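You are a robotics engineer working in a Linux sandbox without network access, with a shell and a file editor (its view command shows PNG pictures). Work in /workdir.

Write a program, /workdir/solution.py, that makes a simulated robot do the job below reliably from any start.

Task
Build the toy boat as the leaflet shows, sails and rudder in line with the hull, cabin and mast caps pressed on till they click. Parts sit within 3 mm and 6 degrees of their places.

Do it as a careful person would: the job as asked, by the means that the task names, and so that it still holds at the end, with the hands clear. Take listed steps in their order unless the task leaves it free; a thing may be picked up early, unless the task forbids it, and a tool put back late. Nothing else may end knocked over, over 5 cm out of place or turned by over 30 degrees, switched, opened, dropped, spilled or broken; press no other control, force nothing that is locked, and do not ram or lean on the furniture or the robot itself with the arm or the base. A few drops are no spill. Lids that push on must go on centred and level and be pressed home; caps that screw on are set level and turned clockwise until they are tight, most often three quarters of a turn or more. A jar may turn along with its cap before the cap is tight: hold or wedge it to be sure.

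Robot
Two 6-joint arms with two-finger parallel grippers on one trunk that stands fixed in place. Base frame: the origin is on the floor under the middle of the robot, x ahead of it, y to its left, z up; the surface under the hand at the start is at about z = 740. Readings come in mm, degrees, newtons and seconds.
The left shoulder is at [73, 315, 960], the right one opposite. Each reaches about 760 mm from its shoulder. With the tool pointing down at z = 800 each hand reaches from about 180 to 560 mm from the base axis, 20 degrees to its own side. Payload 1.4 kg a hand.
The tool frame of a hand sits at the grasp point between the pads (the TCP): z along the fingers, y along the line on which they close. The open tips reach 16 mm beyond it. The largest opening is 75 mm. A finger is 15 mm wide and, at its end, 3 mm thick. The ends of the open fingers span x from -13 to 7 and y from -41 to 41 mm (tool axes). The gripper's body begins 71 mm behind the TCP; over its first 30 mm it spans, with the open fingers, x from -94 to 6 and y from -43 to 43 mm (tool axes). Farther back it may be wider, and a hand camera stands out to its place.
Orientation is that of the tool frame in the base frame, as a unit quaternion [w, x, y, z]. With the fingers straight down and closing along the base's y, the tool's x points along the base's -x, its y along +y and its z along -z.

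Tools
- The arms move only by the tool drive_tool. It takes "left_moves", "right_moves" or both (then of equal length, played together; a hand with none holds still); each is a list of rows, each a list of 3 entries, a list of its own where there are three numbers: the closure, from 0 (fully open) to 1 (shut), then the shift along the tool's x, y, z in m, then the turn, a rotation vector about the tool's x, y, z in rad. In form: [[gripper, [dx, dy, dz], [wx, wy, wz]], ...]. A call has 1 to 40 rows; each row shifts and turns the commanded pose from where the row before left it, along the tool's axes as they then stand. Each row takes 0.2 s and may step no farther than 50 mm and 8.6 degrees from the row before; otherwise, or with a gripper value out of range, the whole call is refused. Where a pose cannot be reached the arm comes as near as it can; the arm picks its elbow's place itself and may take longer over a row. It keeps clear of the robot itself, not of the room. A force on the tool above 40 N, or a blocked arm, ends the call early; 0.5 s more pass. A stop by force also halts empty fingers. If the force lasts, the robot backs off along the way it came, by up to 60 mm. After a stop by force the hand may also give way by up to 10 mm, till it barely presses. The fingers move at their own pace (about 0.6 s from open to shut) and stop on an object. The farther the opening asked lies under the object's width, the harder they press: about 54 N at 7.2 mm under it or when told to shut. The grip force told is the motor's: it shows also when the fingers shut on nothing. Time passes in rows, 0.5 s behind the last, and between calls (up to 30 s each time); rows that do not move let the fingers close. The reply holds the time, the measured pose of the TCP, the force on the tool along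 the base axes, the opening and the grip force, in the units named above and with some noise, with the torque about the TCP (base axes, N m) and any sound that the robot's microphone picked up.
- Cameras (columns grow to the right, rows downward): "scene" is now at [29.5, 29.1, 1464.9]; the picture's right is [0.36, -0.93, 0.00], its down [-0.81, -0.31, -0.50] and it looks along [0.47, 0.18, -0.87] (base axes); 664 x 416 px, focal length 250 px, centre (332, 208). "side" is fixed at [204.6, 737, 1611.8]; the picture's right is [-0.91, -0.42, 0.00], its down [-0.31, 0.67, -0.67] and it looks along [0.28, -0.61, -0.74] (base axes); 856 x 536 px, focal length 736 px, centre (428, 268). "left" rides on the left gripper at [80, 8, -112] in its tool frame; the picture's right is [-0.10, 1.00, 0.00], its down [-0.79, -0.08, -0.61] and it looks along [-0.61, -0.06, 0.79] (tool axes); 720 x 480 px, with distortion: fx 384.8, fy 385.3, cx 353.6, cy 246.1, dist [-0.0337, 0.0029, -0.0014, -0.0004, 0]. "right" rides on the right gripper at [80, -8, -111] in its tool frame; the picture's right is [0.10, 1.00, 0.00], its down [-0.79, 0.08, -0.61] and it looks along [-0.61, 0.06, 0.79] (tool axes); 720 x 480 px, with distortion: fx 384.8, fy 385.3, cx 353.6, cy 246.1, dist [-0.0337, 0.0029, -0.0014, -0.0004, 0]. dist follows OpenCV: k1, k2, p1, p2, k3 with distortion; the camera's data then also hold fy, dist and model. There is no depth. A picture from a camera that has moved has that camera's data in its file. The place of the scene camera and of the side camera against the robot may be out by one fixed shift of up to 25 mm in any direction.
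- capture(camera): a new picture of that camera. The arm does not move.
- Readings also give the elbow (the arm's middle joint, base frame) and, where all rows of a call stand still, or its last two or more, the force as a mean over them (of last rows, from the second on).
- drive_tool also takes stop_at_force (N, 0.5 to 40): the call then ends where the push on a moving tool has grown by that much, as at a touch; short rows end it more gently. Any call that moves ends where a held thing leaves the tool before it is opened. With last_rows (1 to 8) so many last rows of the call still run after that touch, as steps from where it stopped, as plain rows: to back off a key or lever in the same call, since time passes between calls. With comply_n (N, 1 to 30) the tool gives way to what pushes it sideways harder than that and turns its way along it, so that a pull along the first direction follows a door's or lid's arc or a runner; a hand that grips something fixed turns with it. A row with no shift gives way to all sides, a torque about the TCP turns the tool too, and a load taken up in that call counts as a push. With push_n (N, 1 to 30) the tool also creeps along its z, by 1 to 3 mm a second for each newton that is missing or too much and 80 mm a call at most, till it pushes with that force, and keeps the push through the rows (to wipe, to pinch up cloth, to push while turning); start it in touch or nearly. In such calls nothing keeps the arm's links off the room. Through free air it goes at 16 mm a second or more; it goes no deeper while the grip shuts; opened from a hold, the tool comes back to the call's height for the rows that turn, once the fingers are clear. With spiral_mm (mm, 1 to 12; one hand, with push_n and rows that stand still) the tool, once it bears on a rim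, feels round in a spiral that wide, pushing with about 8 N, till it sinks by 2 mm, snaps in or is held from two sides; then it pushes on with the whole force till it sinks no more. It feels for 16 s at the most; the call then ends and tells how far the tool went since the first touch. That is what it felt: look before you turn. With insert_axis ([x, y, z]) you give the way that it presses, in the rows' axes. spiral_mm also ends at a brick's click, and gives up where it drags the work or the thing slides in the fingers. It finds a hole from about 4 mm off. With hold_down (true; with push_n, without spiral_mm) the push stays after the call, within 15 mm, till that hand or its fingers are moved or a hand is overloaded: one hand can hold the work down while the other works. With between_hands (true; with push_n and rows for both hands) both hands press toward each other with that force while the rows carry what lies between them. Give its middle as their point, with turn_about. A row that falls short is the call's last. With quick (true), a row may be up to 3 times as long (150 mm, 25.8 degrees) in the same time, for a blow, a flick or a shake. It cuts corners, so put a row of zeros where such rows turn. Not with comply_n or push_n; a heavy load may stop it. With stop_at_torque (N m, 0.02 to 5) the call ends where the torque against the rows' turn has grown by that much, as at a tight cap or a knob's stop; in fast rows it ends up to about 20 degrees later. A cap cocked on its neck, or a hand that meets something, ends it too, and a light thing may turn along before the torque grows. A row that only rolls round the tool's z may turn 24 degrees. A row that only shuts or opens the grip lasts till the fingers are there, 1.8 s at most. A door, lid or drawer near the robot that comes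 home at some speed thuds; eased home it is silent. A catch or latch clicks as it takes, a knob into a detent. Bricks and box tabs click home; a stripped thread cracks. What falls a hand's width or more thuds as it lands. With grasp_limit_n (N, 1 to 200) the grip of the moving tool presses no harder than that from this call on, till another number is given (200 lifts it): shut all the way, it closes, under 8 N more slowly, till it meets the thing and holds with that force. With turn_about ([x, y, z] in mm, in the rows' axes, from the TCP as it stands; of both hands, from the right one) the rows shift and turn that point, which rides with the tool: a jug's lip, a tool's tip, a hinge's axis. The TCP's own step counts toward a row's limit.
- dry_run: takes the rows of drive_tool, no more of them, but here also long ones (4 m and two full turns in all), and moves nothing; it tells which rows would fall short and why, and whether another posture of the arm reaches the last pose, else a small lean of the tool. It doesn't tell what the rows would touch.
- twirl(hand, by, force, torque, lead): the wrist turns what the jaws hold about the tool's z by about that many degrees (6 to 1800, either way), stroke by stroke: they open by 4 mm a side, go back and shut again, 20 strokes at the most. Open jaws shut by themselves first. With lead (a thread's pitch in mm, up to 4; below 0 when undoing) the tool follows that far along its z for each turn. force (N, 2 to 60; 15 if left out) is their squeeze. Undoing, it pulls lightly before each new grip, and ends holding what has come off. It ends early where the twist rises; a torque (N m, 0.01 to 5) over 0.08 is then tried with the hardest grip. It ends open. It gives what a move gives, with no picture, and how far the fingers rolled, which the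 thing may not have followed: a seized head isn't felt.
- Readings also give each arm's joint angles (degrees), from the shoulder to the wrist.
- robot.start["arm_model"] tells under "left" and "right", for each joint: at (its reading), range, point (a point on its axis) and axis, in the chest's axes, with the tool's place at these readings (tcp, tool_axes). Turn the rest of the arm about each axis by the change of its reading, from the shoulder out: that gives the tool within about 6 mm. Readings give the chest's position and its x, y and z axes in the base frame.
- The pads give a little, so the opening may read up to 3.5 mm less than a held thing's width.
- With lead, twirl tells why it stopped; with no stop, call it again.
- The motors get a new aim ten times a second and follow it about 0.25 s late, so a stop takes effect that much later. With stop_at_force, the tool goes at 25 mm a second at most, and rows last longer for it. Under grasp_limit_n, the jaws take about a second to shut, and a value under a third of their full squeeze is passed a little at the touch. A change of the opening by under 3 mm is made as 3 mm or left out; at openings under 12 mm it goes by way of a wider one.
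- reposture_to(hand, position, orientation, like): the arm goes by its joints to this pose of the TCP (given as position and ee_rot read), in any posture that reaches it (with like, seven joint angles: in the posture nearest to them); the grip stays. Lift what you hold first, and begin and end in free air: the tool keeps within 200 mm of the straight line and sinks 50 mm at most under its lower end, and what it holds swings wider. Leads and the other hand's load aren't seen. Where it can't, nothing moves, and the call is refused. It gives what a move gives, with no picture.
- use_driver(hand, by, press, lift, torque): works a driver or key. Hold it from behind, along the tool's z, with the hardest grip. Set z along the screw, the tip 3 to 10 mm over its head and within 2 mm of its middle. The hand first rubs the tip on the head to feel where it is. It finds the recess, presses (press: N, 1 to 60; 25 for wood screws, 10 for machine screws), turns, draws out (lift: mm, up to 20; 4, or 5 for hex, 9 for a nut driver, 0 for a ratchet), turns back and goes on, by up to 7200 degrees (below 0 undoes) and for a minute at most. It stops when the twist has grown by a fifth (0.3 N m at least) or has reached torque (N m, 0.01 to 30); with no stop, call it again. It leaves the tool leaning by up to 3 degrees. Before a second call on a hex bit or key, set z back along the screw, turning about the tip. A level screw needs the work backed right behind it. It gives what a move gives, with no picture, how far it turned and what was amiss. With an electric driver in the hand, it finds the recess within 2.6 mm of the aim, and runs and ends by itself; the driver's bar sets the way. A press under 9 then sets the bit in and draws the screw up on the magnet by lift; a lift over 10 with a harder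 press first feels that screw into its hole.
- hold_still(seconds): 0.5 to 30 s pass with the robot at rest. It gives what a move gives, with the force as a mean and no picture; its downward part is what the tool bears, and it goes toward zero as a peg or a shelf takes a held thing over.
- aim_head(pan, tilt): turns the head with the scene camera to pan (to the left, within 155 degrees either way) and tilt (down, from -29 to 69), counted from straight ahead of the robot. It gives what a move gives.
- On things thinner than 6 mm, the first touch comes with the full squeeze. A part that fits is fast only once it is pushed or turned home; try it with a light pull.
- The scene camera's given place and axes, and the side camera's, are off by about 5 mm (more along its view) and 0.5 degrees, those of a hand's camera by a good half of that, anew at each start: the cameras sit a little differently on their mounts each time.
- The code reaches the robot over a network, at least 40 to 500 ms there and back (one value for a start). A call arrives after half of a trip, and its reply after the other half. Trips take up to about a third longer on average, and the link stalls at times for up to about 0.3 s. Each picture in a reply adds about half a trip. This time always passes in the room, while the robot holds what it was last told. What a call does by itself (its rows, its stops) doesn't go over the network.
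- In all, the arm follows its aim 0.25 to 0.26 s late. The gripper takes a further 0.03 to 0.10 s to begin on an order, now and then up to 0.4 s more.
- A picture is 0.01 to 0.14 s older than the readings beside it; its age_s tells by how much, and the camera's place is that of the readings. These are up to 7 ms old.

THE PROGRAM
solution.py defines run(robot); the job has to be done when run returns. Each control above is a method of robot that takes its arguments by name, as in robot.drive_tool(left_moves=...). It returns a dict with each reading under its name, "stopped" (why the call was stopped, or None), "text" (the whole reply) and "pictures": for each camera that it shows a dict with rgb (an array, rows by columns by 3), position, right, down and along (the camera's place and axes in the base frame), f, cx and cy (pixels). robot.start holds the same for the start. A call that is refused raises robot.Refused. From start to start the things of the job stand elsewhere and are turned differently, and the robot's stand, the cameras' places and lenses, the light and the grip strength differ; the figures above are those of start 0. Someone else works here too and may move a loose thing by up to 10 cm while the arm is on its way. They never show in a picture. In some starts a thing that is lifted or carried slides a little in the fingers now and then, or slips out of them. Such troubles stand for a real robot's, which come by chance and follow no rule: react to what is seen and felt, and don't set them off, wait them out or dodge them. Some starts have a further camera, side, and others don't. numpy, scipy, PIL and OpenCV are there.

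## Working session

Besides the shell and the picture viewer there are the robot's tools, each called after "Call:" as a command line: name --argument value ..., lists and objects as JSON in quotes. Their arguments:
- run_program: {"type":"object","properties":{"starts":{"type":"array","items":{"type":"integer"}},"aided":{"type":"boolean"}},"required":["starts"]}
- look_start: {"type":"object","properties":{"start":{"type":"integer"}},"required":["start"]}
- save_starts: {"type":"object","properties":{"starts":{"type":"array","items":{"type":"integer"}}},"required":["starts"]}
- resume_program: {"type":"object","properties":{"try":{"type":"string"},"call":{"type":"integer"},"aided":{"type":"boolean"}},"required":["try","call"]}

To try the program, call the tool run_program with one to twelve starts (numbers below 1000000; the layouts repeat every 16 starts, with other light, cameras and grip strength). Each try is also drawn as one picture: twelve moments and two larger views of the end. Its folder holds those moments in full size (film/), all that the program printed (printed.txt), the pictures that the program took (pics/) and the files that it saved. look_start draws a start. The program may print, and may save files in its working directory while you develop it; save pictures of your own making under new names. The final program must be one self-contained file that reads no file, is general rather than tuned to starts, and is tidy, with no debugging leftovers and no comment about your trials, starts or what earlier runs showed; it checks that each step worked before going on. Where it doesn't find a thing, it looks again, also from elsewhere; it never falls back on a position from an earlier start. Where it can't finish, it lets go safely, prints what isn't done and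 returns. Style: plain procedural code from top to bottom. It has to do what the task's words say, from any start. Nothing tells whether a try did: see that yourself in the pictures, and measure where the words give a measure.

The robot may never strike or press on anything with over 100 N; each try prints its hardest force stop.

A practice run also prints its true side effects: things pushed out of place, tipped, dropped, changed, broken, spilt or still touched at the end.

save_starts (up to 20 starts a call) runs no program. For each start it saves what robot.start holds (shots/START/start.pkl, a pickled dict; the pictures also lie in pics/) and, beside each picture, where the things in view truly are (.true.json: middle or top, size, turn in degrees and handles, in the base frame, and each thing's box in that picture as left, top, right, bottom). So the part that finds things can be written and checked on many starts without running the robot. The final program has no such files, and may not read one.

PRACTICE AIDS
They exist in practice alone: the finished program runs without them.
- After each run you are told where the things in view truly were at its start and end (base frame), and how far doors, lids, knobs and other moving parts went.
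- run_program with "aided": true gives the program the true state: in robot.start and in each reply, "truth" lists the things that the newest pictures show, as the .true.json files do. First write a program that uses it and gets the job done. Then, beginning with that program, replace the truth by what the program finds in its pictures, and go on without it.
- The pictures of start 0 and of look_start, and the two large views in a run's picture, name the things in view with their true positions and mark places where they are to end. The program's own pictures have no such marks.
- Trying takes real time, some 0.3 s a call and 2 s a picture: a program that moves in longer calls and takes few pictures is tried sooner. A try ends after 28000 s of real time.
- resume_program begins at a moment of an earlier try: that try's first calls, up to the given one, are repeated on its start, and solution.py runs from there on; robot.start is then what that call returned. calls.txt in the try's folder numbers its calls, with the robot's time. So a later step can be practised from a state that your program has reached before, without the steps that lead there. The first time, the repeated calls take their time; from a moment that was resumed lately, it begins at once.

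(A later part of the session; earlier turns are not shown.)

```bash
cd /workdir && cat src/g_hand.py
```

```text
# ---------------------------------------------------------------- picking and placing

NIP = pose((0, 0, -12))
AROUND = np.arange(-180, 180, 15)
PITCHES, STEEP_PITCHES = (-10, 0, 10, 20, 28, 36, 42, 47, 52, 60), np.array([42, 47, 52, 60, 75, 90, 128, 135])
HOVER = 22.0


def hold(nip, width, headings=(0,), swings=AROUND, rolls=(0,), spare=9.0, squeeze=200, cost=0.0):
    """A way to hold a thing: the fingertips close on the point nip, on one of the headings in the thing's axes.

    The hand may come turned by one of the swings and rolls; the thing then turns to fit the fingers.
    """
    return Bag(nip=np.array(nip, float), width=width, headings=headings, skews=grid(swings, rolls), spare=spare,
               squeeze=squeeze, cost=cost)


def strain(arm, tools, lift, opening, bodies):
    """How awkward it is to take the tool straight down to each of these poses; infinite where it can't be done."""
    q = joints_for(arm, raised(tools.reshape(-1, 1, 4, 4), np.array([0, 0.4, 1]) * lift))
    room = leeway(q).min(1)
    cost = np.where(room > 0, 6 / (np.abs(room) + 3), np.inf)
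    able = np.flatnonzero(room > 0)
    for k in np.array_split(able, 1 + len(able) // 60) if len(able) and bodies else ():
        gap = arm_gaps(arm, q[k].reshape(-1, 6), opening, bodies).reshape(len(k), 3, -1).min(1)
        cost[k] += np.where(gap.min(1) > 0.8, (15 / (gap[:, :-1] ** 2 + 1)).sum(1), np.inf)
    return cost.reshape(tools.shape[:-2])


def takes(cell, arm, thing, way):
    """The grips of a way to hold a thing; for each, the best pose to pick it with and what that costs."""
    if any(a.held for a in cell.arms):
        grip = inv(thing.T)[None]
        return grip, world(thing) @ grip, np.array([0 if arm.held is thing and arm.way is way else np.inf])
    options = grid(way.headings, PITCHES if upright(world(thing)) else np.r_[STEEP_PITCHES, -STEEP_PITCHES])
    grips = aimed(way.nip, options[:, 0], options[:, 1]) @ NIP
    skews = spun(way.skews[:, 0]) @ pose(way.nip, rot(way.skews[:, 1:] * (1, 0, 0))) @ pose(-way.nip)
    tools = world(thing) @ skews @ grips[:, None]
    cost = strain(arm, tools, thing.lift, min(way.width + 2 * way.spare, WIDE), obstacles(cell))
    cost += (way.skews[:, 0] / 35) ** 2 * bool(thing.period) + (tools[..., 2, 1] / 0.15) ** 2
    foot = apply(inv(grips @ arm.mount), [(0, 0, -thing.lead - 4)])
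    cost += way.cost + ((options[:, 1:] - 20) / 30) ** 2 + 2.5 * (np.abs(foot[..., 1]) > 0.6 * foot[..., 2])
    best = cost.argmin(1), np.arange(len(cost))
    return grips, tools[best[::-1]], cost[best[::-1]]


def plan_move(cell, thing, seats, costs, lift, in_turn=False, watched=0.0):
    """The best arm and grip to take a thing to one of the seats, each with its cost; None if there is none.

    With in_turn, each seat is reached by way of those before it. watched is the cost of having the two hands'
    cameras look at the seat along the same line.
    """
    best, bodies = None, [b for b in obstacles(cell) if b not in family(cell, thing)]
    for arm, way in ((a, w) for a in cell.arms for w in thing.holds):
        grips, tools, taking = takes(cell, arm, thing, way)
        able = np.flatnonzero(np.isfinite(taking))
        if len(able):
            ends = seats @ grips[able, None]
            leaving = strain(arm, ends, lift, min(way.width + 12, WIDE), bodies)
            total = taking[able, None] + costs + (np.maximum.accumulate(leaving, 1) if in_turn else leaving)
            total += watched * (1 - (ends[..., :2, 1] @ unit((seats[0] - other(cell, arm).stand)[:2, 3])) ** 2)
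            i, j = np.unravel_index(total.argmin(), total.shape)
            if total[i, j] < (best.cost if best else np.inf):
                best = Bag(arm=arm, way=way, grip=grips[able[i]], tool=inv(world(thing)) @ tools[able[i]],
                           seat=seats[j], cost=total[i, j])
    return best


def plan_step(cell, step):
    """The best way to take a step's part to its seat, turned as little as may be."""
    turns, period = np.array(step.turns, float), step.part.period
    costs = (wrap(turns, period) / 25) ** 2 if period else 0 * turns
    return plan_move(cell, step.part, world(step.seat) @ spun(turns), costs, step.mouth + step.guide + HOVER - 6,
                     watched=4.0 if step.mast else 1.0)


def grasp(cell, thing, plan):
    """Bring the fingers round a thing, by sight, and close them."""
    arm, way, base = plan.arm, plan.way, root_of(thing)
    travel(cell, other(cell, arm), PARKED)
    arm.closure = 1 - min(way.width + 2 * way.spare, WIDE) / WIDE
    travel(cell, arm, joints_for(arm, raised(world(thing) @ plan.tool, thing.lift)))
    if thing.parent:
        stir(thing, 0.3, (0.5, 0.5, 4 * (thing.period == 360)))
    for mm in (4, 1):
        unsettle(cell, base, mm)
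        lines = look(cell, [arm], [base])
        for part in [thing] + [mast for mast in cell.masts if mast.parent is base is cell.block]:
            if part.parent and mm > 1 and belied(lines, part) and (part is thing or support(lines, [part])[1] < 0.2):
                lose(part)
                raise Trouble(f"the {part.name} is not where it was")
        reach(cell, arm, raised(world(thing) @ plan.tool, 22))
    slide(cell, arm, raised(world(thing) @ plan.tool, 7))
    slide(cell, arm, world(thing) @ plan.tool, pace=4)
    note("at grip", thing.name, untwist(inv(world(thing) @ plan.tool) @ world(arm.tool)))
    if apart(world(arm.tool), world(thing) @ plan.tool) > 7:
        raise Trouble(f"the fingers are blocked at the {thing.name}")
    set_opening(cell, arm, 0, grasp_limit_n=way.squeeze)
    note("gripped", arm.opening, way.width)
    if not way.width - 4 < arm.opening < way.width + 2.5:
        set_opening(cell, arm, way.width + 2 * way.spare)
        reach(cell, arm, raised(world(arm.tool), thing.lift), 5)
        if not thing.parent or thing.parent is cell.block:
            lose(thing)
        raise Trouble(f"the fingers missed the {thing.name}")
    nip = apply(inv(world(arm.tool)) @ world(thing), way.nip) * (1, 0, 1)
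    thing.parent, thing.T = arm.tool, inv(plan.grip)
    thing.T[:3, 3] += nip - apply(thing.T, way.nip)
    loosen(thing, (1.5, 0.7, 1.5), (1.5 + 20 * abs(world(arm.tool)[2, 1]), 2, 3), inv(thing.T) @ inv(NIP))
    arm.held, arm.way = thing, way


def look_at_load(cell, arms, things=(), mm=3.0):
    """Look at what the first of the arms holds, which may have slid in its fingers, and at these further things."""
    thing = arms[0].held
    stir(thing, mm * np.array([1, 0.1, 1]), mm * np.array([0.2, 1.4, 0.2]))
    look(cell, arms, [thing, *things])
    note("in hand", thing, arms[0], mm)


def pick(cell, thing, plan):
    """Take a thing and lift it clear, unless the hand holds it already."""
    arm = plan.arm
    if not arm.held:
        way_out = world(thing)[:3, 2] if thing.parent else UP
        grasp(cell, thing, plan)
        top = pose(thing.lift * way_out) @ world(arm.tool)
        slide(cell, arm, top, pace=8)
        reach(cell, arm, top, 5)
        if plan.way.squeeze < 200:
            set_opening(cell, arm, 0, grasp_limit_n=200)
    look_at_load(cell, [arm])


def let_go(cell, arm, parent, clear):
    """Open the fingers and draw the hand straight up. The thing that it held now sits on the parent."""
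    thing, arm.held = arm.held, None
    thing.parent, thing.T = parent, (inv(world(parent)) if parent else pose()) @ world(thing)
    set_opening(cell, arm, arm.way.width + 12)
    reach(cell, arm, raised(world(arm.tool), clear), 5)


def check_reach(cell, thing, plan):
    """Without a plan, a thing that is not in a hand has to be looked at anew."""
    if plan is None:
        if not any(arm.held is thing for arm in cell.arms):
            lose(thing)
        raise Trouble(f"the {thing.name} is out of reach")


def shift(cell, thing, plan):
    """Take a thing to another place on the table."""
    check_reach(cell, thing, plan)
    arm = plan.arm
    pick(cell, thing, plan)
    travel(cell, arm, np.clip(joints_for(arm, raised(plan.seat, thing.lift) @ inv(thing.T)), LOW, HIGH))
    look_at_load(cell, [arm])
    reach(cell, arm, raised(plan.seat, 10) @ inv(thing.T))
    slide(cell, arm, raised(plan.seat, -5) @ inv(thing.T), pace=4)
    note("down", world(thing)[:3, 3], tilt_of(world(thing)))
    let_go(cell, arm, None, 45)
    on_table(thing, pose(np.r_[thing.T[:2, 3], plan.seat[2, 3]], plan.seat[:3, :3]), 3, 3)
    look(cell, [arm], [thing])


def misfit(thing, seat):
    """How far a thing's leading end lies beside the axis of its seat, how high the thing is over it, and its turn."""
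    T = inv(world(seat)) @ world(thing)
    return Bag(aside=apply(T, (0, 0, -thing.lead))[:2], height=T[2, 3], tilt=tilt_of(T),
               turn=wrap(yaw_of(T), thing.period) if thing.period else 0.0)


def over(thing, seat, height):
    """The pose of the tool at which the thing in its fingers is so high over a seat."""
    return raised(world(seat), height) @ inv(thing.T)


def entrance(step, seat):
    """A seat, shifted under the tip of its mast if it has one, for a mast leans a little in its socket."""
    tip = apply(inv(world(seat)) @ world(step.mast), (0, 0, 150)) if step.mast else np.zeros(3)
    return frame(pose(tip * (1, 1, 0)), seat)


def watch(cell, arm, seat, step, line):
    """Bring the other arm to where it sees the mouth of a seat across a line. Returns the arms that look."""
    helper, mouth = other(cell, arm), apply(world(seat), (0, 0, step.mouth - step.part.lead + 8))
    avoid = ghost(arm, over(step.part, seat, 0)) + ghost(arm, over(step.part, seat, step.clear))
    return [arm] + [helper] * go_look(cell, helper, mouth, across=np.degrees(np.arctan2(line[1], line[0])), avoid=avoid)


def swoop(cell, arm, origin, seat, start, end, pace, force):
    """Come straight down over a seat. With an origin, the hand first goes from there to the start.

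    Returns the posture last aimed at, and whether the hand was held back.
    """
    heights = np.linspace(start, end, 2 + int((start - end) / pace))
    q = joints_for(arm, over(arm.held, seat, heights))
    if origin is not None:
        follow(cell, arm, np.linspace(origin, q[0], 4))
    stopped = follow(cell, arm, q, stop_at_force=force)["stopped"]
    height = misfit(arm.held, seat).height
    return q[np.abs(heights - height).argmin() if stopped else -1], bool(stopped) or height > end + 3


def lower(cell, arm, seat, step):
    """Take the part in a hand down into its seat by sight. Returns the arms that look on.

    Each correction is followed by a run-up, so that the joints' friction acts alike. A hand that bears on the rim
    is bent aside, so it is corrected from where it was aimed rather than from where it is.
    """
    thing, base, target = step.part, root_of(seat), step.mast or seat
    arms = watch(cell, arm, seat, step, (world(seat) - world(arm.eye))[:2, 3])
    unsettle(cell, base, 3)
    if step.mast:
        stir(step.mast, 0.1, (1.5, 1.5, 0))
    look_at_load(cell, arms, [base])
    aim, stuck, misses, waited = arm.q, False, 0, 0
    for force in np.linspace(12, 26, 45):
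        off = misfit(thing, entrance(step, seat))
        variances, lines = np.linalg.eigh(spread(thing, target)[:2, :2])
        line, sight = world(thing)[:2, :2] @ lines[:, 1], unit((world(seat) - world(arms[-1].eye))[:2, 3])
        if step.mouth - 2.5 < off.height < step.mouth + 8 + step.guide and not stuck and variances[1] > 0.5 and abs(line @ sight) > 0.7:
            arms = watch(cell, arm, seat, step, line)
            look(cell, arms, [thing, base])
        mouth = entrance(step, seat)
        mouth.T[:2, 3] += 0.2 * (misses % 4) * np.array([np.cos(2.4 * misses), np.sin(2.4 * misses)])
        off = misfit(thing, mouth)
        note("off", off.aside, off.height - step.mouth, off.tilt, off.turn, stuck, doubt(thing, target)[:3])
        error = max(np.linalg.norm(off.aside), off.tilt / 2.5, abs(off.turn) / 2.5)
        entered = off.height < step.mouth - (2.5 if np.linalg.norm(off.aside) < 2 else 6)
        if entered and off.height < (0.56 * step.mouth if step.click else 2.5):
            return arms
        if entered:
            aim, stuck = swoop(cell, arm, arm.q, seat, off.height + 6 * stuck, max(off.height - 45, -2), 3.5, force)
        elif not stuck and off.height < step.mouth + 8 and error < min(0.55 + 0.12 * waited, 1.3):
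            aim, stuck = swoop(cell, arm, None, mouth, off.height, step.mouth - 5.5, 1.5, force)
            misses, waited = misses + stuck, 0
        else:
            hover = step.mouth + 4 + step.guide * (stuck or error > 2 or off.height > step.mouth + 20)
            origin = aim + (arm.q - aim) * (0 if stuck else 0.7 if error < 1.5 else 1)
            aim, stuck = swoop(cell, arm, origin, mouth, hover + 10, hover, 2.0, force)
            waited += 1
        stuck = stuck and misfit(thing, seat).height < step.mouth + step.guide + 2
        if step.mast:
            stir(step.mast, 0.1, np.array([1, 1, 0]) * (1.2 if stuck or off.height > step.mouth + 12 and misses else 0.35))
        unsettle(cell, base, 0.4)
        look_at_load(cell, arms, [base], 1.0 if stuck else 0.3)
    raise Trouble(f"the {thing.name} does not go in")


def press_home(cell, arm, step):
    """Press the part in a hand onto its seat; one that clicks, harder and harder till it does. Then ease off.

    Each joint is aimed ahead by what it will give way, and the hand is steered back over the seat with each stroke.
    """
    thing, tool, first = arm.held, world(arm.tool), arm.q
    start, aim, give = world(thing)[:3, 3], first, softness(arm, world(thing)[:3, 3])

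    def stroke(goal):
        reply = follow(cell, arm, np.vstack([np.linspace(aim, goal, 2 + int(np.abs(goal - aim).max() / 3)), goal]))
        note("pressed", goal - first, world(thing)[:3, 3] - start, rotvec(inv(tool) @ world(arm.tool)), misfit(thing, step.seat).height, arm.force, reply["stopped"])
        return goal, reply["stopped"]

    for _ in range(35):
        swerve = joints_for(arm, pose(np.r_[0.3 * arm.force[:2], world(thing)[2, 3] - start[2]]) @ tool) - arm.q
        aim, stopped = stroke(np.clip(aim + 2.5 * give + 0.7 * swerve, LOW - 4, HIGH + 4))
        height = misfit(thing, step.seat).height
        astray = height < -22 or arm.force[2] > 7 and height > step.mouth / 2
        if stopped or astray or (thing.fast or arm.force[2] > 34 if step.click else arm.force[2] > 8):
            break
    for _ in range(8):
        if arm.force[2] > 3:
            aim, _ = stroke(aim + (first - aim) * min(0.4, 8 / arm.force[2]))
    if astray and not thing.fast:
        raise Trouble(f"the {thing.name} is not in line with its seat")


def insert(cell, step, plan):
    """Take a part to its seat and put it in. Returns the arms whose cameras see it there."""
    check_reach(cell, step.part, plan)
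    arm, thing, base = plan.arm, step.part, root_of(step.seat)
    note("plan", thing.name, plan.arm.name, plan.cost, rotvec(plan.grip @ pose(R=DOWN)), yaw_of(plan.seat), plan.way.nip)
    seat = frame(inv(world(base)) @ plan.seat, base)
    pick(cell, thing, plan)
    seat.T = inv(world(base)) @ (plan_step(cell, step) or Bag(seat=world(seat))).seat
    travel(cell, other(cell, arm), PARKED)
    travel(cell, arm, np.clip(joints_for(arm, over(thing, seat, step.mouth + step.guide + HOVER)), LOW, HIGH))
    thing.fast = False
    arms = lower(cell, arm, seat, step)
    if step.click and not thing.fast:
        press_home(cell, arm, step)
    let_go(cell, arm, base, step.clear)
    return arms


def adjust(cell, step, off):
    """Take hold of a part in its seat once more, turn it in line with the hull and press it down."""
    thing, base = step.part, root_of(step.seat)
    turns = np.linspace(off.turn, 0, 2 + int(abs(off.turn) / 15)) if thing.period == 360 else np.array([off.turn])
    seats = world(thing) @ spun(turns - off.turn)
    plan = plan_move(cell, thing, seats, np.abs(turns) / 2, step.clear, in_turn=True)
    check_reach(cell, thing, plan)
    arm, goal = plan.arm, frame(inv(world(base)) @ plan.seat, base)
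    note("adjust", thing.name, arm.name, plan.cost, off.turn, yaw_of(inv(world(step.seat)) @ plan.seat))
    grasp(cell, thing, plan)
    thing.fast = False
    for _ in range(4 * (thing.period == 360)):
        unsettle(cell, base, 1)
        look_at_load(cell, [arm], [base], 1.0)
        turn, axis = misfit(thing, goal).turn, pose(world(thing)[:3, 3])
        note("turn", turn)
        if abs(turn) < 1.2:
            break
        arc = axis @ spun(np.linspace(0, -turn, 3 + int(abs(turn) / 3))) @ inv(axis)
        follow(cell, arm, joints_for(arm, arc @ world(arm.tool)))
    if off.height > 1.5 or step.click:
        press_home(cell, arm, step)
    let_go(cell, arm, base, step.clear)
    return [arm]
```

```bash
cd /workdir && cat src/h_job.py src/x_log.py src/x_run.py lg.sh l.sh st.py
```

```text
# ---------------------------------------------------------------- the job


def make_cell(robot):
    """The robot and the things of the job, none of them found yet."""
    cell = Bag(robot=robot, arms=[make_arm(robot, "left", 1), make_arm(robot, "right", -1)], things=[], moved=0.0)
    cell.room = frame(pose(), None, ROOM, "room")
    cell.head = Bag(balance=130.0, eye=loosen(frame(pose(), loosen(frame(pose()), 12, 0)), 3, 0.4))

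    def thing(name, shape, period, holds, rests=((0, 0, 0),), home=None, lift=50, lead=0):
        t = frame(pose() if home is None else home, None if home is None else cell.block, shape, name)
        t.known, t.fast, t.period, t.holds, t.home, t.lift, t.lead = False, False, period, holds, home, lift, lead
        t.rests = [resting(t, turn) for turn in rests]
        cell.things.append(loosen(t, (0.5, 0.5, 0.3), (0.7, 0.7, 4 * bool(period))))
        return t

    standing, lying, overturned = (0, 0, 0), (0, 90, 0), (0, 180, 0)
    cell.hull = thing("hull", HULL, 360, [hold((AFT_X, 0, 53), 20, AROUND, [0])])
    cell.block = thing("rigging block", BLOCK, 360, [])
    cell.ballast = thing("ballast", BALLAST, 0, [hold((0, 0, 27.5), 23.6)], (standing, lying))
    by_walls = [hold((0, 0, 11), 43, (0, 180), (-12, 0, 12), spare=14),
                hold((0, 0, 11), 51.4, (90, 270), (-12, 0, 12), spare=12, cost=0.5)]
    cell.cabin = thing("cabin", CABIN, 180, by_walls, (standing, lying, (90, 0, 0), overturned))
    cell.ring = thing("life ring", RING, 0, [hold((0, 0, 8.8), 41.6)])
    cell.caps = [thing("mast cap", CAP, 0, [hold((0, 0, 12.5), 18)], (standing, lying, overturned)) for _ in range(2)]
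    by_shaft = [hold((0, 0, 105), 9.7), hold((-3.2, 0, 105), 9.7, [0], [0], cost=3)]
    cell.masts = [thing("mast", MAST, 0, by_shaft, [lying], placed(x, -47.5, 12)) for x in (15, -45)]
    by_tube = [hold((0, 0, 94), 16.2, np.add.outer((0, 180), span(28, 14)).ravel(), [0], spare=7),
               hold((0, 0, 103.5), 16.2, (90, 270), [0], spare=5, cost=9)]
    cell.sails = [thing(paint + " sail", sail_shape(paint), 360, by_tube, [(90, -2.9, 2.9), (-90, -2.9, -2.9)],
                        twist((19.7, y, BLOCK_TOP, 0, -1.3, 0)), lift=55) for paint, y in (("red", 52.6), ("white", 2.7))]
    by_head = [hold((-5, 0, 9.5), 11.2, (0, 180), span(12, 12), spare=10),
               hold((-5, 0, 9.5), 11.2, (0, 180), (-24, 24), spare=24),
               hold((-30, 0, 12.5), 11.8, [180], span(21, 7), (-23, -18, -12, -6, 6, 12, 18, 23), spare=19, squeeze=25, cost=3)]
    by_ends = [hold((-5, 2.2 * sign, 10.3), 68, [-90 * sign], [0], cost=14) for sign in (1, -1)]
    cell.rudder = thing("rudder", RUDDER, 360, by_head + by_ends, [(90, 0, 0), (-90, 0, 0)],
                        placed(64.3, 52.6, BLOCK_TOP, 180), lead=20)
    return cell


def make_step(part, seat, mouth, turns=AROUND, mast=None, guide=0, click=False, clear=50):
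    """A part with its seat, the height over the seat at which it enters, and the turns with which it may be put in."""
    return Bag(part=part, seat=seat, mouth=mouth, turns=turns, mast=mast, guide=guide, click=click, clear=clear)


def leaflet(cell):
    """The steps, in the leaflet's order."""

    def at(x, z):
        return frame(placed(x, 0, z), cell.hull)

    rigs = list(zip((FORE_X, AFT_X), cell.masts, cell.sails, cell.caps))
    steps = [make_step(cell.ballast, at(WELL_X, DECK - 18), 18),
             make_step(cell.cabin, at(WELL_X + 0.2, DECK), 5.5, (0, 180), click=True),
             make_step(cell.rudder, at(RUDDER_X, DECK), 20, span(24, 12)), make_step(cell.ring, at(BOLLARD_X, DECK), 18)]
    steps += [make_step(mast, at(x, DECK), 26, clear=65) for x, mast, _, _ in rigs]
    steps += [make_step(sail, at(x, SOCKET_TOP), 115, span(90, 15), mast, guide=9) for x, mast, sail, _ in rigs]
    return steps + [make_step(cap, at(x, DECK + 140.4), 9.6, mast=mast, click=True) for x, mast, _, cap in rigs]


def in_rack(cell, part):
    """The step that would put a part back on the rigging block."""
    return make_step(part, frame(part.home, cell.block), part.lift - 20, span(12, 12) if part.period else AROUND, clear=65)


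def berths(cell):
    """Poses on the table for both arms to work on the hull, with their costs: where it is, and the best for each heading."""
    left, right = cell.arms
    options = np.vstack([np.r_[cell.hull.T[:2, 3], yaw_of(cell.hull.T)],
                         grid(range(310, 500, 20), range(-80, 200, 20), range(-180, 180, 15))])
    T = pose(np.c_[options[:, :2], np.full(len(options), TABLE)], rot(options[:, 2:] * UP))
    points = apply(T, [(x, 0, 0) for x in (FORE_X, AFT_X, BOLLARD_X)])
    to_left, to_right = (np.linalg.norm(points - arm.stand[:3, 3] * (1, 1, 0) - TABLE * UP, axis=-1) for arm in cell.arms)
    cost = ((np.maximum(to_left[:, :2] - 400, 0) / 45) ** 2 + (np.maximum(330 - to_left[:, :2], 0) / 40) ** 2).sum(1)
    cost += ((np.maximum(to_right - 470, 0) / 80) ** 2).sum(1)
    cost += (wrap(options[:, 2] + 70) / 60) ** 2 + np.r_[0, 1.5 + (wrap(options[1:, 2] - options[0, 2]) / 130) ** 2]
    rim = apply(T, np.vstack([HULL[0].v[:16], grid(range(-180, 130, 20), (-35, 0, 35), [DECK])]) - (0, 0, 30))
    loose = [t for t in cell.things if t.parent is None and t not in (cell.hull, cell.block)]
    gap = gaps(rim, 0, [cell.block] + loose)
    cost += np.where((rim[..., 0].min(1) > 225) & (gap[:, 0] > 45), 0, np.inf) + (gap[:, 0] < 54)
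    cost += (2.5 * (gap[:, 1:-1] < 30) + 0.7 * (gap[:, 1:-1] < 54)).sum(1)
    order = np.r_[0, 1 + np.argsort(cost[1:].reshape(-1, 24), 0)[:25].T.ravel() * 24 + np.repeat(np.arange(24), 25)]
    T, cost, rudder = T[order], cost[order], np.full(len(order), 30.0 * (cell.rudder.parent is not cell.hull))
    for arm, way in ((a, w) for a in cell.arms for w in cell.rudder.holds if rudder.any()):
        grips, _, taking = takes(cell, arm, cell.rudder, way)
        for grip, price in zip(grips[np.isfinite(taking)], taking[np.isfinite(taking)]):
            rudder = np.minimum(rudder, price + strain(arm, T @ placed(RUDDER_X, 0, DECK) @ grip, 45, 0, None))
    best = np.r_[0, 1 + (cost + rudder)[1:].reshape(24, 25).argmin(1) + 25 * np.arange(24)]
    return T[best], (cost + rudder)[best]


def free_spots(cell, thing, keep_off):
    """Poses on the table, clear of all things and of these further bodies, with a cost for each."""
    spots, radius = grid(range(290, 520, 35), range(-520, 520, 35), [TABLE]), size_of(thing)
    bodies = [b for b in obstacles(cell) if b is not thing] + list(keep_off)
    gap = gaps(spots[:, None] + np.clip(radius, 25, 70) * grid([-1, 0, 1], [-1, 0, 1], [0]) + 15 * UP, 0, bodies)[:, :-1].min(1)
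    cost = np.min([np.abs(np.linalg.norm(spots[:, :2] - arm.stand[:2, 3], axis=1) - 360) for arm in cell.arms], 0) / 60
    cost += np.linalg.norm(spots[:, :2] - world(thing)[:2, 3], axis=1) / 150
    order = [i for i in np.argsort(cost) if gap[i] > 50][:6]
    seats, costs = [], []
    for i, rest, yaw in ((i, r, y) for i in order for r in thing.rests if r[2, 2] > -0.5 for y in AROUND[::2]):
        seat = placed(*spots[i], yaw) @ rest
        arm = min(cell.arms, key=lambda a: np.linalg.norm(spots[i] - a.stand[:3, 3]))
        if upright(rest) or seat[:2, 2] @ unit(spots[i, :2] - arm.stand[:2, 3]) > 0.8:
            seats.append(seat)
            costs.append(cost[i] + 20 * (not upright(rest)))
    return np.array(seats), np.array(costs)


def put_aside(cell, part, keep_off=()):
    """Put a part back on the rigging block or stand it on a free spot; failing that, lay it there with its top away."""
    plan = part.home is not None and plan_step(cell, in_rack(cell, part))
    if plan:
        insert(cell, in_rack(cell, part), plan)
    else:
        shift(cell, part, plan_move(cell, part, *free_spots(cell, part, keep_off), part.lift))


def find_lost(cell, things):
    for thing in things:
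        if not thing.known:
            search(cell, thing)


def moor(cell):
    """Bring the hull, in one move or more, to where both arms can work on it, and move parts that lie there."""
    loose = [cell.cabin, cell.ring, cell.ballast] + cell.caps
    find_lost(cell, [cell.block, cell.hull] + loose)
    for _ in range(3):
        if not any(arm.held for arm in cell.arms):
            T, cost = berths(cell)
            plan = plan_move(cell, cell.hull, T[1:], cost[1:], cell.hull.lift)
            stay = cost[0] <= cost[1:].min() + cell.moved or plan is None or cost[0] < plan.cost
            cell.berth = frame(T[0] if stay else plan.seat, None, HULL)
            note("berth", cell.berth.T[:2, 3], yaw_of(cell.berth.T), cost[0], cost[1:].min(), plan and plan.cost, stay)
            if stay:
                return
        for part in sorted(loose, key=lambda t: t.parent is None):
            in_way = gaps(apply(world(part), skin(part.shape, 10))[None], 0, [cell.berth])[0, 0] < 28
            if root_of(part) is not cell.hull and (part.parent or in_way):
                put_aside(cell, part, [cell.berth])
        shift(cell, cell.hull, plan_move(cell, cell.hull, cell.berth.T[None], 0, cell.hull.lift))
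        cell.moved = 2.0


def sits(cell, step, arms=()):
    """Whether a part is seen in its seat: by these arms from where they are, or else from other sides."""
    part, base = step.part, step.mast or step.seat.parent
    T = inv(world(base)) @ world(step.seat)
    if step.mast:
        T = placed(0, 0, T[2, 3], yaw_of(T))
        stir(step.mast, 0.1, (1.2, 1.2, 0))
    unsettle(cell, root_of(base), 2 if step.click else 0.6)
    if arms and seen_on(cell, arms, part, base, [T @ spun(yaw_of(inv(world(step.seat)) @ world(part)))]):
        return True
    heights = np.array([0, 0.5, 1]) * step.mouth if step.click else np.zeros(1)
    poses = [raised(T, height) @ spun(yaw) for height in heights for yaw in (range(0, 360, 6) if part.period == 360 else [0])]
    for arm in look_round(cell, apply(world(step.seat), (0, 0, max(s.v[:, 2].max() for s in part.shape) - 5))):
        unsettle(cell, root_of(base), 3)
        if seen_on(cell, [arm], part, base, poses):
            return True
    return False


def find_part(cell, step):
    """Find a part that was lost: in its seat or its rack if it was last over one of them, or else on the table."""
    part = step.part
    if np.linalg.norm((world(step.seat) - part.T)[:2, 3]) < 25 and sits(cell, step):
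        return
    if part.home is not None and np.linalg.norm((world(cell.block) @ part.home - part.T)[:2, 3]) < 25:
        if seen_in_rack(cell, part) if part in cell.masts else sits(cell, in_rack(cell, part)):
            return
    search(cell, part)


def fit_part(cell, step):
    """Do one step of the leaflet, or what is left of it, and see that the part sits as it should."""
    part, arms = step.part, ()
    find_lost(cell, [cell.hull, cell.block])
    for any_step in cell.steps:
        if not any_step.part.known:
            find_part(cell, any_step)
    if root_of(part) is not cell.hull:
        plan = plan_step(cell, step)
        if plan is None and part.parent is not cell.block:
            put_aside(cell, part)
        if plan is None and apart(cell.hull.T, cell.berth.T) > 30:
            moor(cell)
        arms = insert(cell, step, plan or plan_step(cell, step))
    for tried in range(5):
        if not sits(cell, step, arms):
            lose(part)
            raise Trouble(f"the {part.name} is not in its seat")
        off = misfit(part, step.seat)
        note("result", part.name, off.aside, off.height, off.tilt, off.turn, part.fast)
        down = off.height < 2.2 if part.fast or not step.click else tried and off.height < 0.7
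        if down and (abs(off.turn) < 2.5 or part.period != 360):
            part.fast = True
            return
        arms = adjust(cell, step, off)
    raise Trouble(f"the {part.name} does not sit right")


def review(cell):
    """Look the whole boat over, and do again what has come undone."""
    find_lost(cell, [cell.hull])
    spot = world(cell.hull)[:3, 3] + 100 * UP
    arms = [arm for arm in cell.arms if go_look(cell, arm, spot, distances=(330, 400, 470), heading=bearing(arm, spot))]
    unsettle(cell, cell.hull, 5)
    lines = look(cell, arms, [cell.hull])
    for step in cell.steps:
        note("review", step.part.name, support(lines, [step.part]), misfit(step.part, step.seat).turn)
        if not step.part.fast or belied(lines, step.part) or abs(misfit(step.part, step.seat).turn) > 3:
            persist(cell, fit_part, step)


def persist(cell, task, *details, tries=7):
    """Try a task till it works, backing off after each trouble."""
    for tried in range(tries):
        try:
            if tried:
                back_off(cell)
            return task(cell, *details)
        except (Trouble, cell.robot.Refused) as trouble:
            note("TROUBLE", str(trouble), cell)
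            reason = str(trouble)
    raise Trouble(reason)


def empty_hands(cell):
    """Set down what a hand still holds: in a proper place, or else on what lies below it."""
    for arm in cell.arms:
        try:
            if arm.held:
                back_off(cell)
                put_aside(cell, arm.held)
        except Trouble:
            if arm.held:
                slide(cell, arm, raised(world(arm.tool), TABLE - world(arm.tool)[2, 3]), pace=5, stop_at_force=14)
                let_go(cell, arm, None, 60)


def park(cell):
    for arm in cell.arms:
        travel(cell, arm, PARKED)


def run(robot):
    cell = make_cell(robot)
    cell.steps = leaflet(cell)
    tasks = [("finding the parts", survey), ("setting the hull ready", moor)]
    tasks += [(f"fitting the {step.part.name}", fit_part, step) for step in cell.steps]
    tasks += [("looking the boat over", review), ("drawing the hands back", park)]
    for done, (_, *task) in enumerate(tasks):
        try:
            persist(cell, *task)
        except Trouble as trouble:
            print(f"Stopped: {trouble}. Not done: {', '.join(name for name, *_ in tasks[done:])}.")
            break
    else:
        print("The boat is built.")
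        return
    for task in (empty_hands, park):
        try:
            persist(cell, task, tries=2)
        except Trouble as trouble:
            print(f"Also: {trouble}.")
import pickle, time, os, sys
np.set_printoptions(precision=1,suppress=True,linewidth=200)
LOG=open('log.txt','w'); T0=time.time(); COUNT=[0,0]; CELL=[None]
def P(*a): print(f'[{COUNT[1]} {time.time()-T0:.0f}]',*a,file=LOG,flush=True)
def draw(v,lines,s=1):
    im=np.ascontiguousarray(np.clip(v.rgb[:,:,::-1]*125,0,255).astype(np.uint8))
    im=cv2.resize(im,None,fx=2,fy=2,interpolation=cv2.INTER_CUBIC)
    for o in lines:
        if o.view is not v: continue
        for k,q in enumerate(project(v,apply(world(o.body),o.point))):
            good=abs(o.miss[k])<1.2 and o.sure[k]>.12
            cv2.circle(im,tuple(np.round(((q+.5)*2-.5)*16).astype(int)),20,(0,255,0) if good else (255,0,255),-1,cv2.LINE_AA,4)
    return im[::-1,::-1] if v.rgb.shape[1]==720 else im
def note(kind,*a):
    if kind=='look':
        views,lines,bodies=a; COUNT[0]+=1; txt=[]
        for i,v in enumerate(views):
            cv2.imwrite(f'v{COUNT[0]:03d}_{i}.jpg',draw(v,lines))
            mine=[o for o in lines if o.view is v]
            txt.append(' '.join('%s %d/%.2f'%(b.name.replace(' ','_'),*support(mine,[b])) for b in bodies if any(o.body is b for o in mine)))
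        P(f'look v{COUNT[0]:03d}',' || '.join(txt))
    elif kind=='seek':
        t,score,good,share,v,lines=a
        if share>.5: P('seek',t.name,'%.2f %d %.2f'%(score,good,share),t.T[:3,3],round(yaw_of(t.T)))
    elif kind=='travel':
        arm,goal,way,reply=a
        if reply['stopped'] or np.abs(goal-arm.q).max()>2.5: P('travel',arm.name,len(way),goal,arm.q-goal,reply['stopped'])
    elif kind=='in hand':
        thing,arm,mm=a
        if mm>1: P('in hand',apply(NIP@thing.T,arm.way.nip),np.round(np.degrees(np.arctan2(*-thing.T[[0,2],2])),1),np.round(np.degrees(np.arcsin(thing.T[1,2])),1))
    elif kind=='TROUBLE':
        P('TROUBLE',a[0]); print('TROUBLE',COUNT[1],a[0]); save_state(a[1],'trouble')
    else: P(kind,*[np.round(x,1) if isinstance(x,(float,np.floating)) else x for x in a])
class Spy:
    def __init__(s,robot): s.robot=robot; s.start=robot.start; s.Refused=robot.Refused; s.truth={}
    def __getattr__(s,name):
        f=getattr(s.robot,name)
        def call(**k):
            r=f(**k); COUNT[1]+=1
            for t in r.get('truth',[]):
                c=np.array(t['centre']); old=s.truth.setdefault(t['name'],[])
                if t['name'] not in ('leaflet',) and all(np.linalg.norm(c-o)>(12 if t['name']!='mast' else 6) for o in old):
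                    if len(old) and not any(a.held and a.held.name.split()[-1] in t['name'] for a in CELL[0].arms): P('  truth',t['name'],c,t['yaw'],t['tilt'])
                    old.append(c)
            extra=[l for l in r.get('text','').split('\n') if not l.startswith(('left_','right_','left joints','right joints','chest','head','time_s','stops so far')) and l.strip()]
            if extra and name!='capture': P('  says',' / '.join(extra)[:330])
            return r
        return call
def save_state(cell,tag):
    robot=cell.robot; cell.robot=None
    pickle.dump((plain(cell),),open(f'state_{COUNT[1]:04d}_{tag}.pkl','wb')); cell.robot=robot; P('== state',tag)
def plain(cell):
    seen={}; out=[]
    def enc(x):
        if isinstance(x,Bag):
            if id(x) not in seen:
                seen[id(x)]=len(out); d={}; out.append(d); d.update({k:enc(v) for k,v in x.__dict__.items()})
            return ('@bag',seen[id(x)])
        if isinstance(x,list): return [enc(v) for v in x]
        if isinstance(x,tuple): return tuple(enc(v) for v in x)
        return x
    return enc([cell,BELIEF]),out,COUNT[1]
def load_state(path,robot):
    root,out,n=pickle.load(open(path,'rb'))[0]; bags=[Bag() for _ in out]
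    def dec(x):
        if isinstance(x,tuple) and len(x)==2 and isinstance(x[0],str) and x[0]=='@bag': return bags[x[1]]
        if isinstance(x,list): return [dec(v) for v in x]
        if isinstance(x,tuple): return tuple(dec(v) for v in x)
        return x
    for b,d in zip(bags,out): b.__dict__.update({k:dec(v) for k,v in d.items()})
    cell,belief=dec(root); BELIEF.__dict__.update(belief.__dict__); cell.robot=robot; COUNT[1]=n
    return cell
def report(cell):
    for t in cell.things: T=world(t); P('  ',t.name,t.known,T[:3,3],round(yaw_of(T),1),round(tilt_of(T),1),doubt(t))
    for a in cell.arms: P('  ',a.name,untwist(inv(a.stand)@a.base.T),np.array([rotvec(f.T)@x for f,x in zip(a.slacks,a.axes)]),untwist(inv(a.mount)@a.eye.T),doubt(a.tool,cell.hull))
def run(robot):
    robot=Spy(robot)
    if RESUME: new=make_cell(Bag(start=pickle.load(open('/workdir/shots/0/start.pkl','rb')))); nsteps=leaflet(new)
    cell=load_state(RESUME,robot) if RESUME else make_cell(robot)
    if RESUME:
        for a,b in zip(cell.things,new.things): a.holds,a.rests,a.shape,a.lift=b.holds,b.rests,b.shape,b.lift; a.__dict__.setdefault('fast',root_of(a) is cell.hull)
        for k,v in new.__dict__.items(): cell.__dict__.setdefault(k,v)
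        for a,b in zip(cell.steps,nsteps): a.__dict__.update({k:v for k,v in b.__dict__.items() if k not in('part','seat','mast','fast')}); a.seat.T=b.seat.T
        for a in cell.arms:
            if a.held: a.way=min(a.held.holds,key=lambda w:np.linalg.norm(w.nip-a.way.nip)+abs(w.width-a.way.width))
    CELL[0]=cell
    if not RESUME:
        cell.steps=leaflet(cell); cell.stage=0
    else:
        back_off(cell)
    steps=cell.steps
    tasks=[('survey',survey),('moor',moor)]+[(st.part.name.split()[-1],fit_part,st) for st in steps]+[('review',review),('park',park)]
    try:
        while cell.stage-2<UPTO and cell.stage<len(tasks):
            name,*task=tasks[cell.stage]; persist(cell,*task); cell.stage+=1; save_state(cell,name)
        print('DONE',cell.stage,COUNT[1])
    except Trouble as t:
        print('FAILED',name,t); P('FAILED',name,t)
        for task in (empty_hands,park): persist(cell,task,tries=2)
    finally: report(cell)
#!/bin/bash
# lg.sh RUN [from-pattern] [to-pattern]
d=$(ls -d /workdir/runs/$1* | tail -1)
sed -n "/${2:-.}/,/${3:-@@@}/p" $d/log.txt | sed 's/: the force on the tool changed.*//; s/  */ /g' | cut -c1-${W:-200}
#!/bin/bash
./lg.sh "$@" | grep -v 'look v' | grep -v '\] seek' | grep -v 'in hand' | grep -v 'review' | cut -c1-${C:-120}
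import sys,glob,re
for d in sorted(sum([glob.glob(f'/workdir/runs/{a}*') for a in sys.argv[1:]],[])):
    out=[];n=s=0; tr=[]
    try: L=open(d+'/log.txt').read().split('\n')
    except FileNotFoundError: continue
    for l in L:
        if '] off ' in l: n+=1; s+=' True ' in l
        if '] adjust ' in l: out.append('adj')
        if 'TROUBLE' in l: tr.append(l.split()[0][1:]+' '+l.split('TROUBLE ')[1].replace('the ',''))
        if '== state' in l and 'trouble' not in l:
            if n: out.append(f'{l.split()[-1]} {n}/{s}')
            n=s=0
    last=[l for l in L if l.startswith('[')][-1].split()
    print(d.split('/')[-1],last[0][1:],last[1][:-1]+'s','|',' '.join(out)); 
    if tr: print('     ',' ; '.join(tr)[:400])
```

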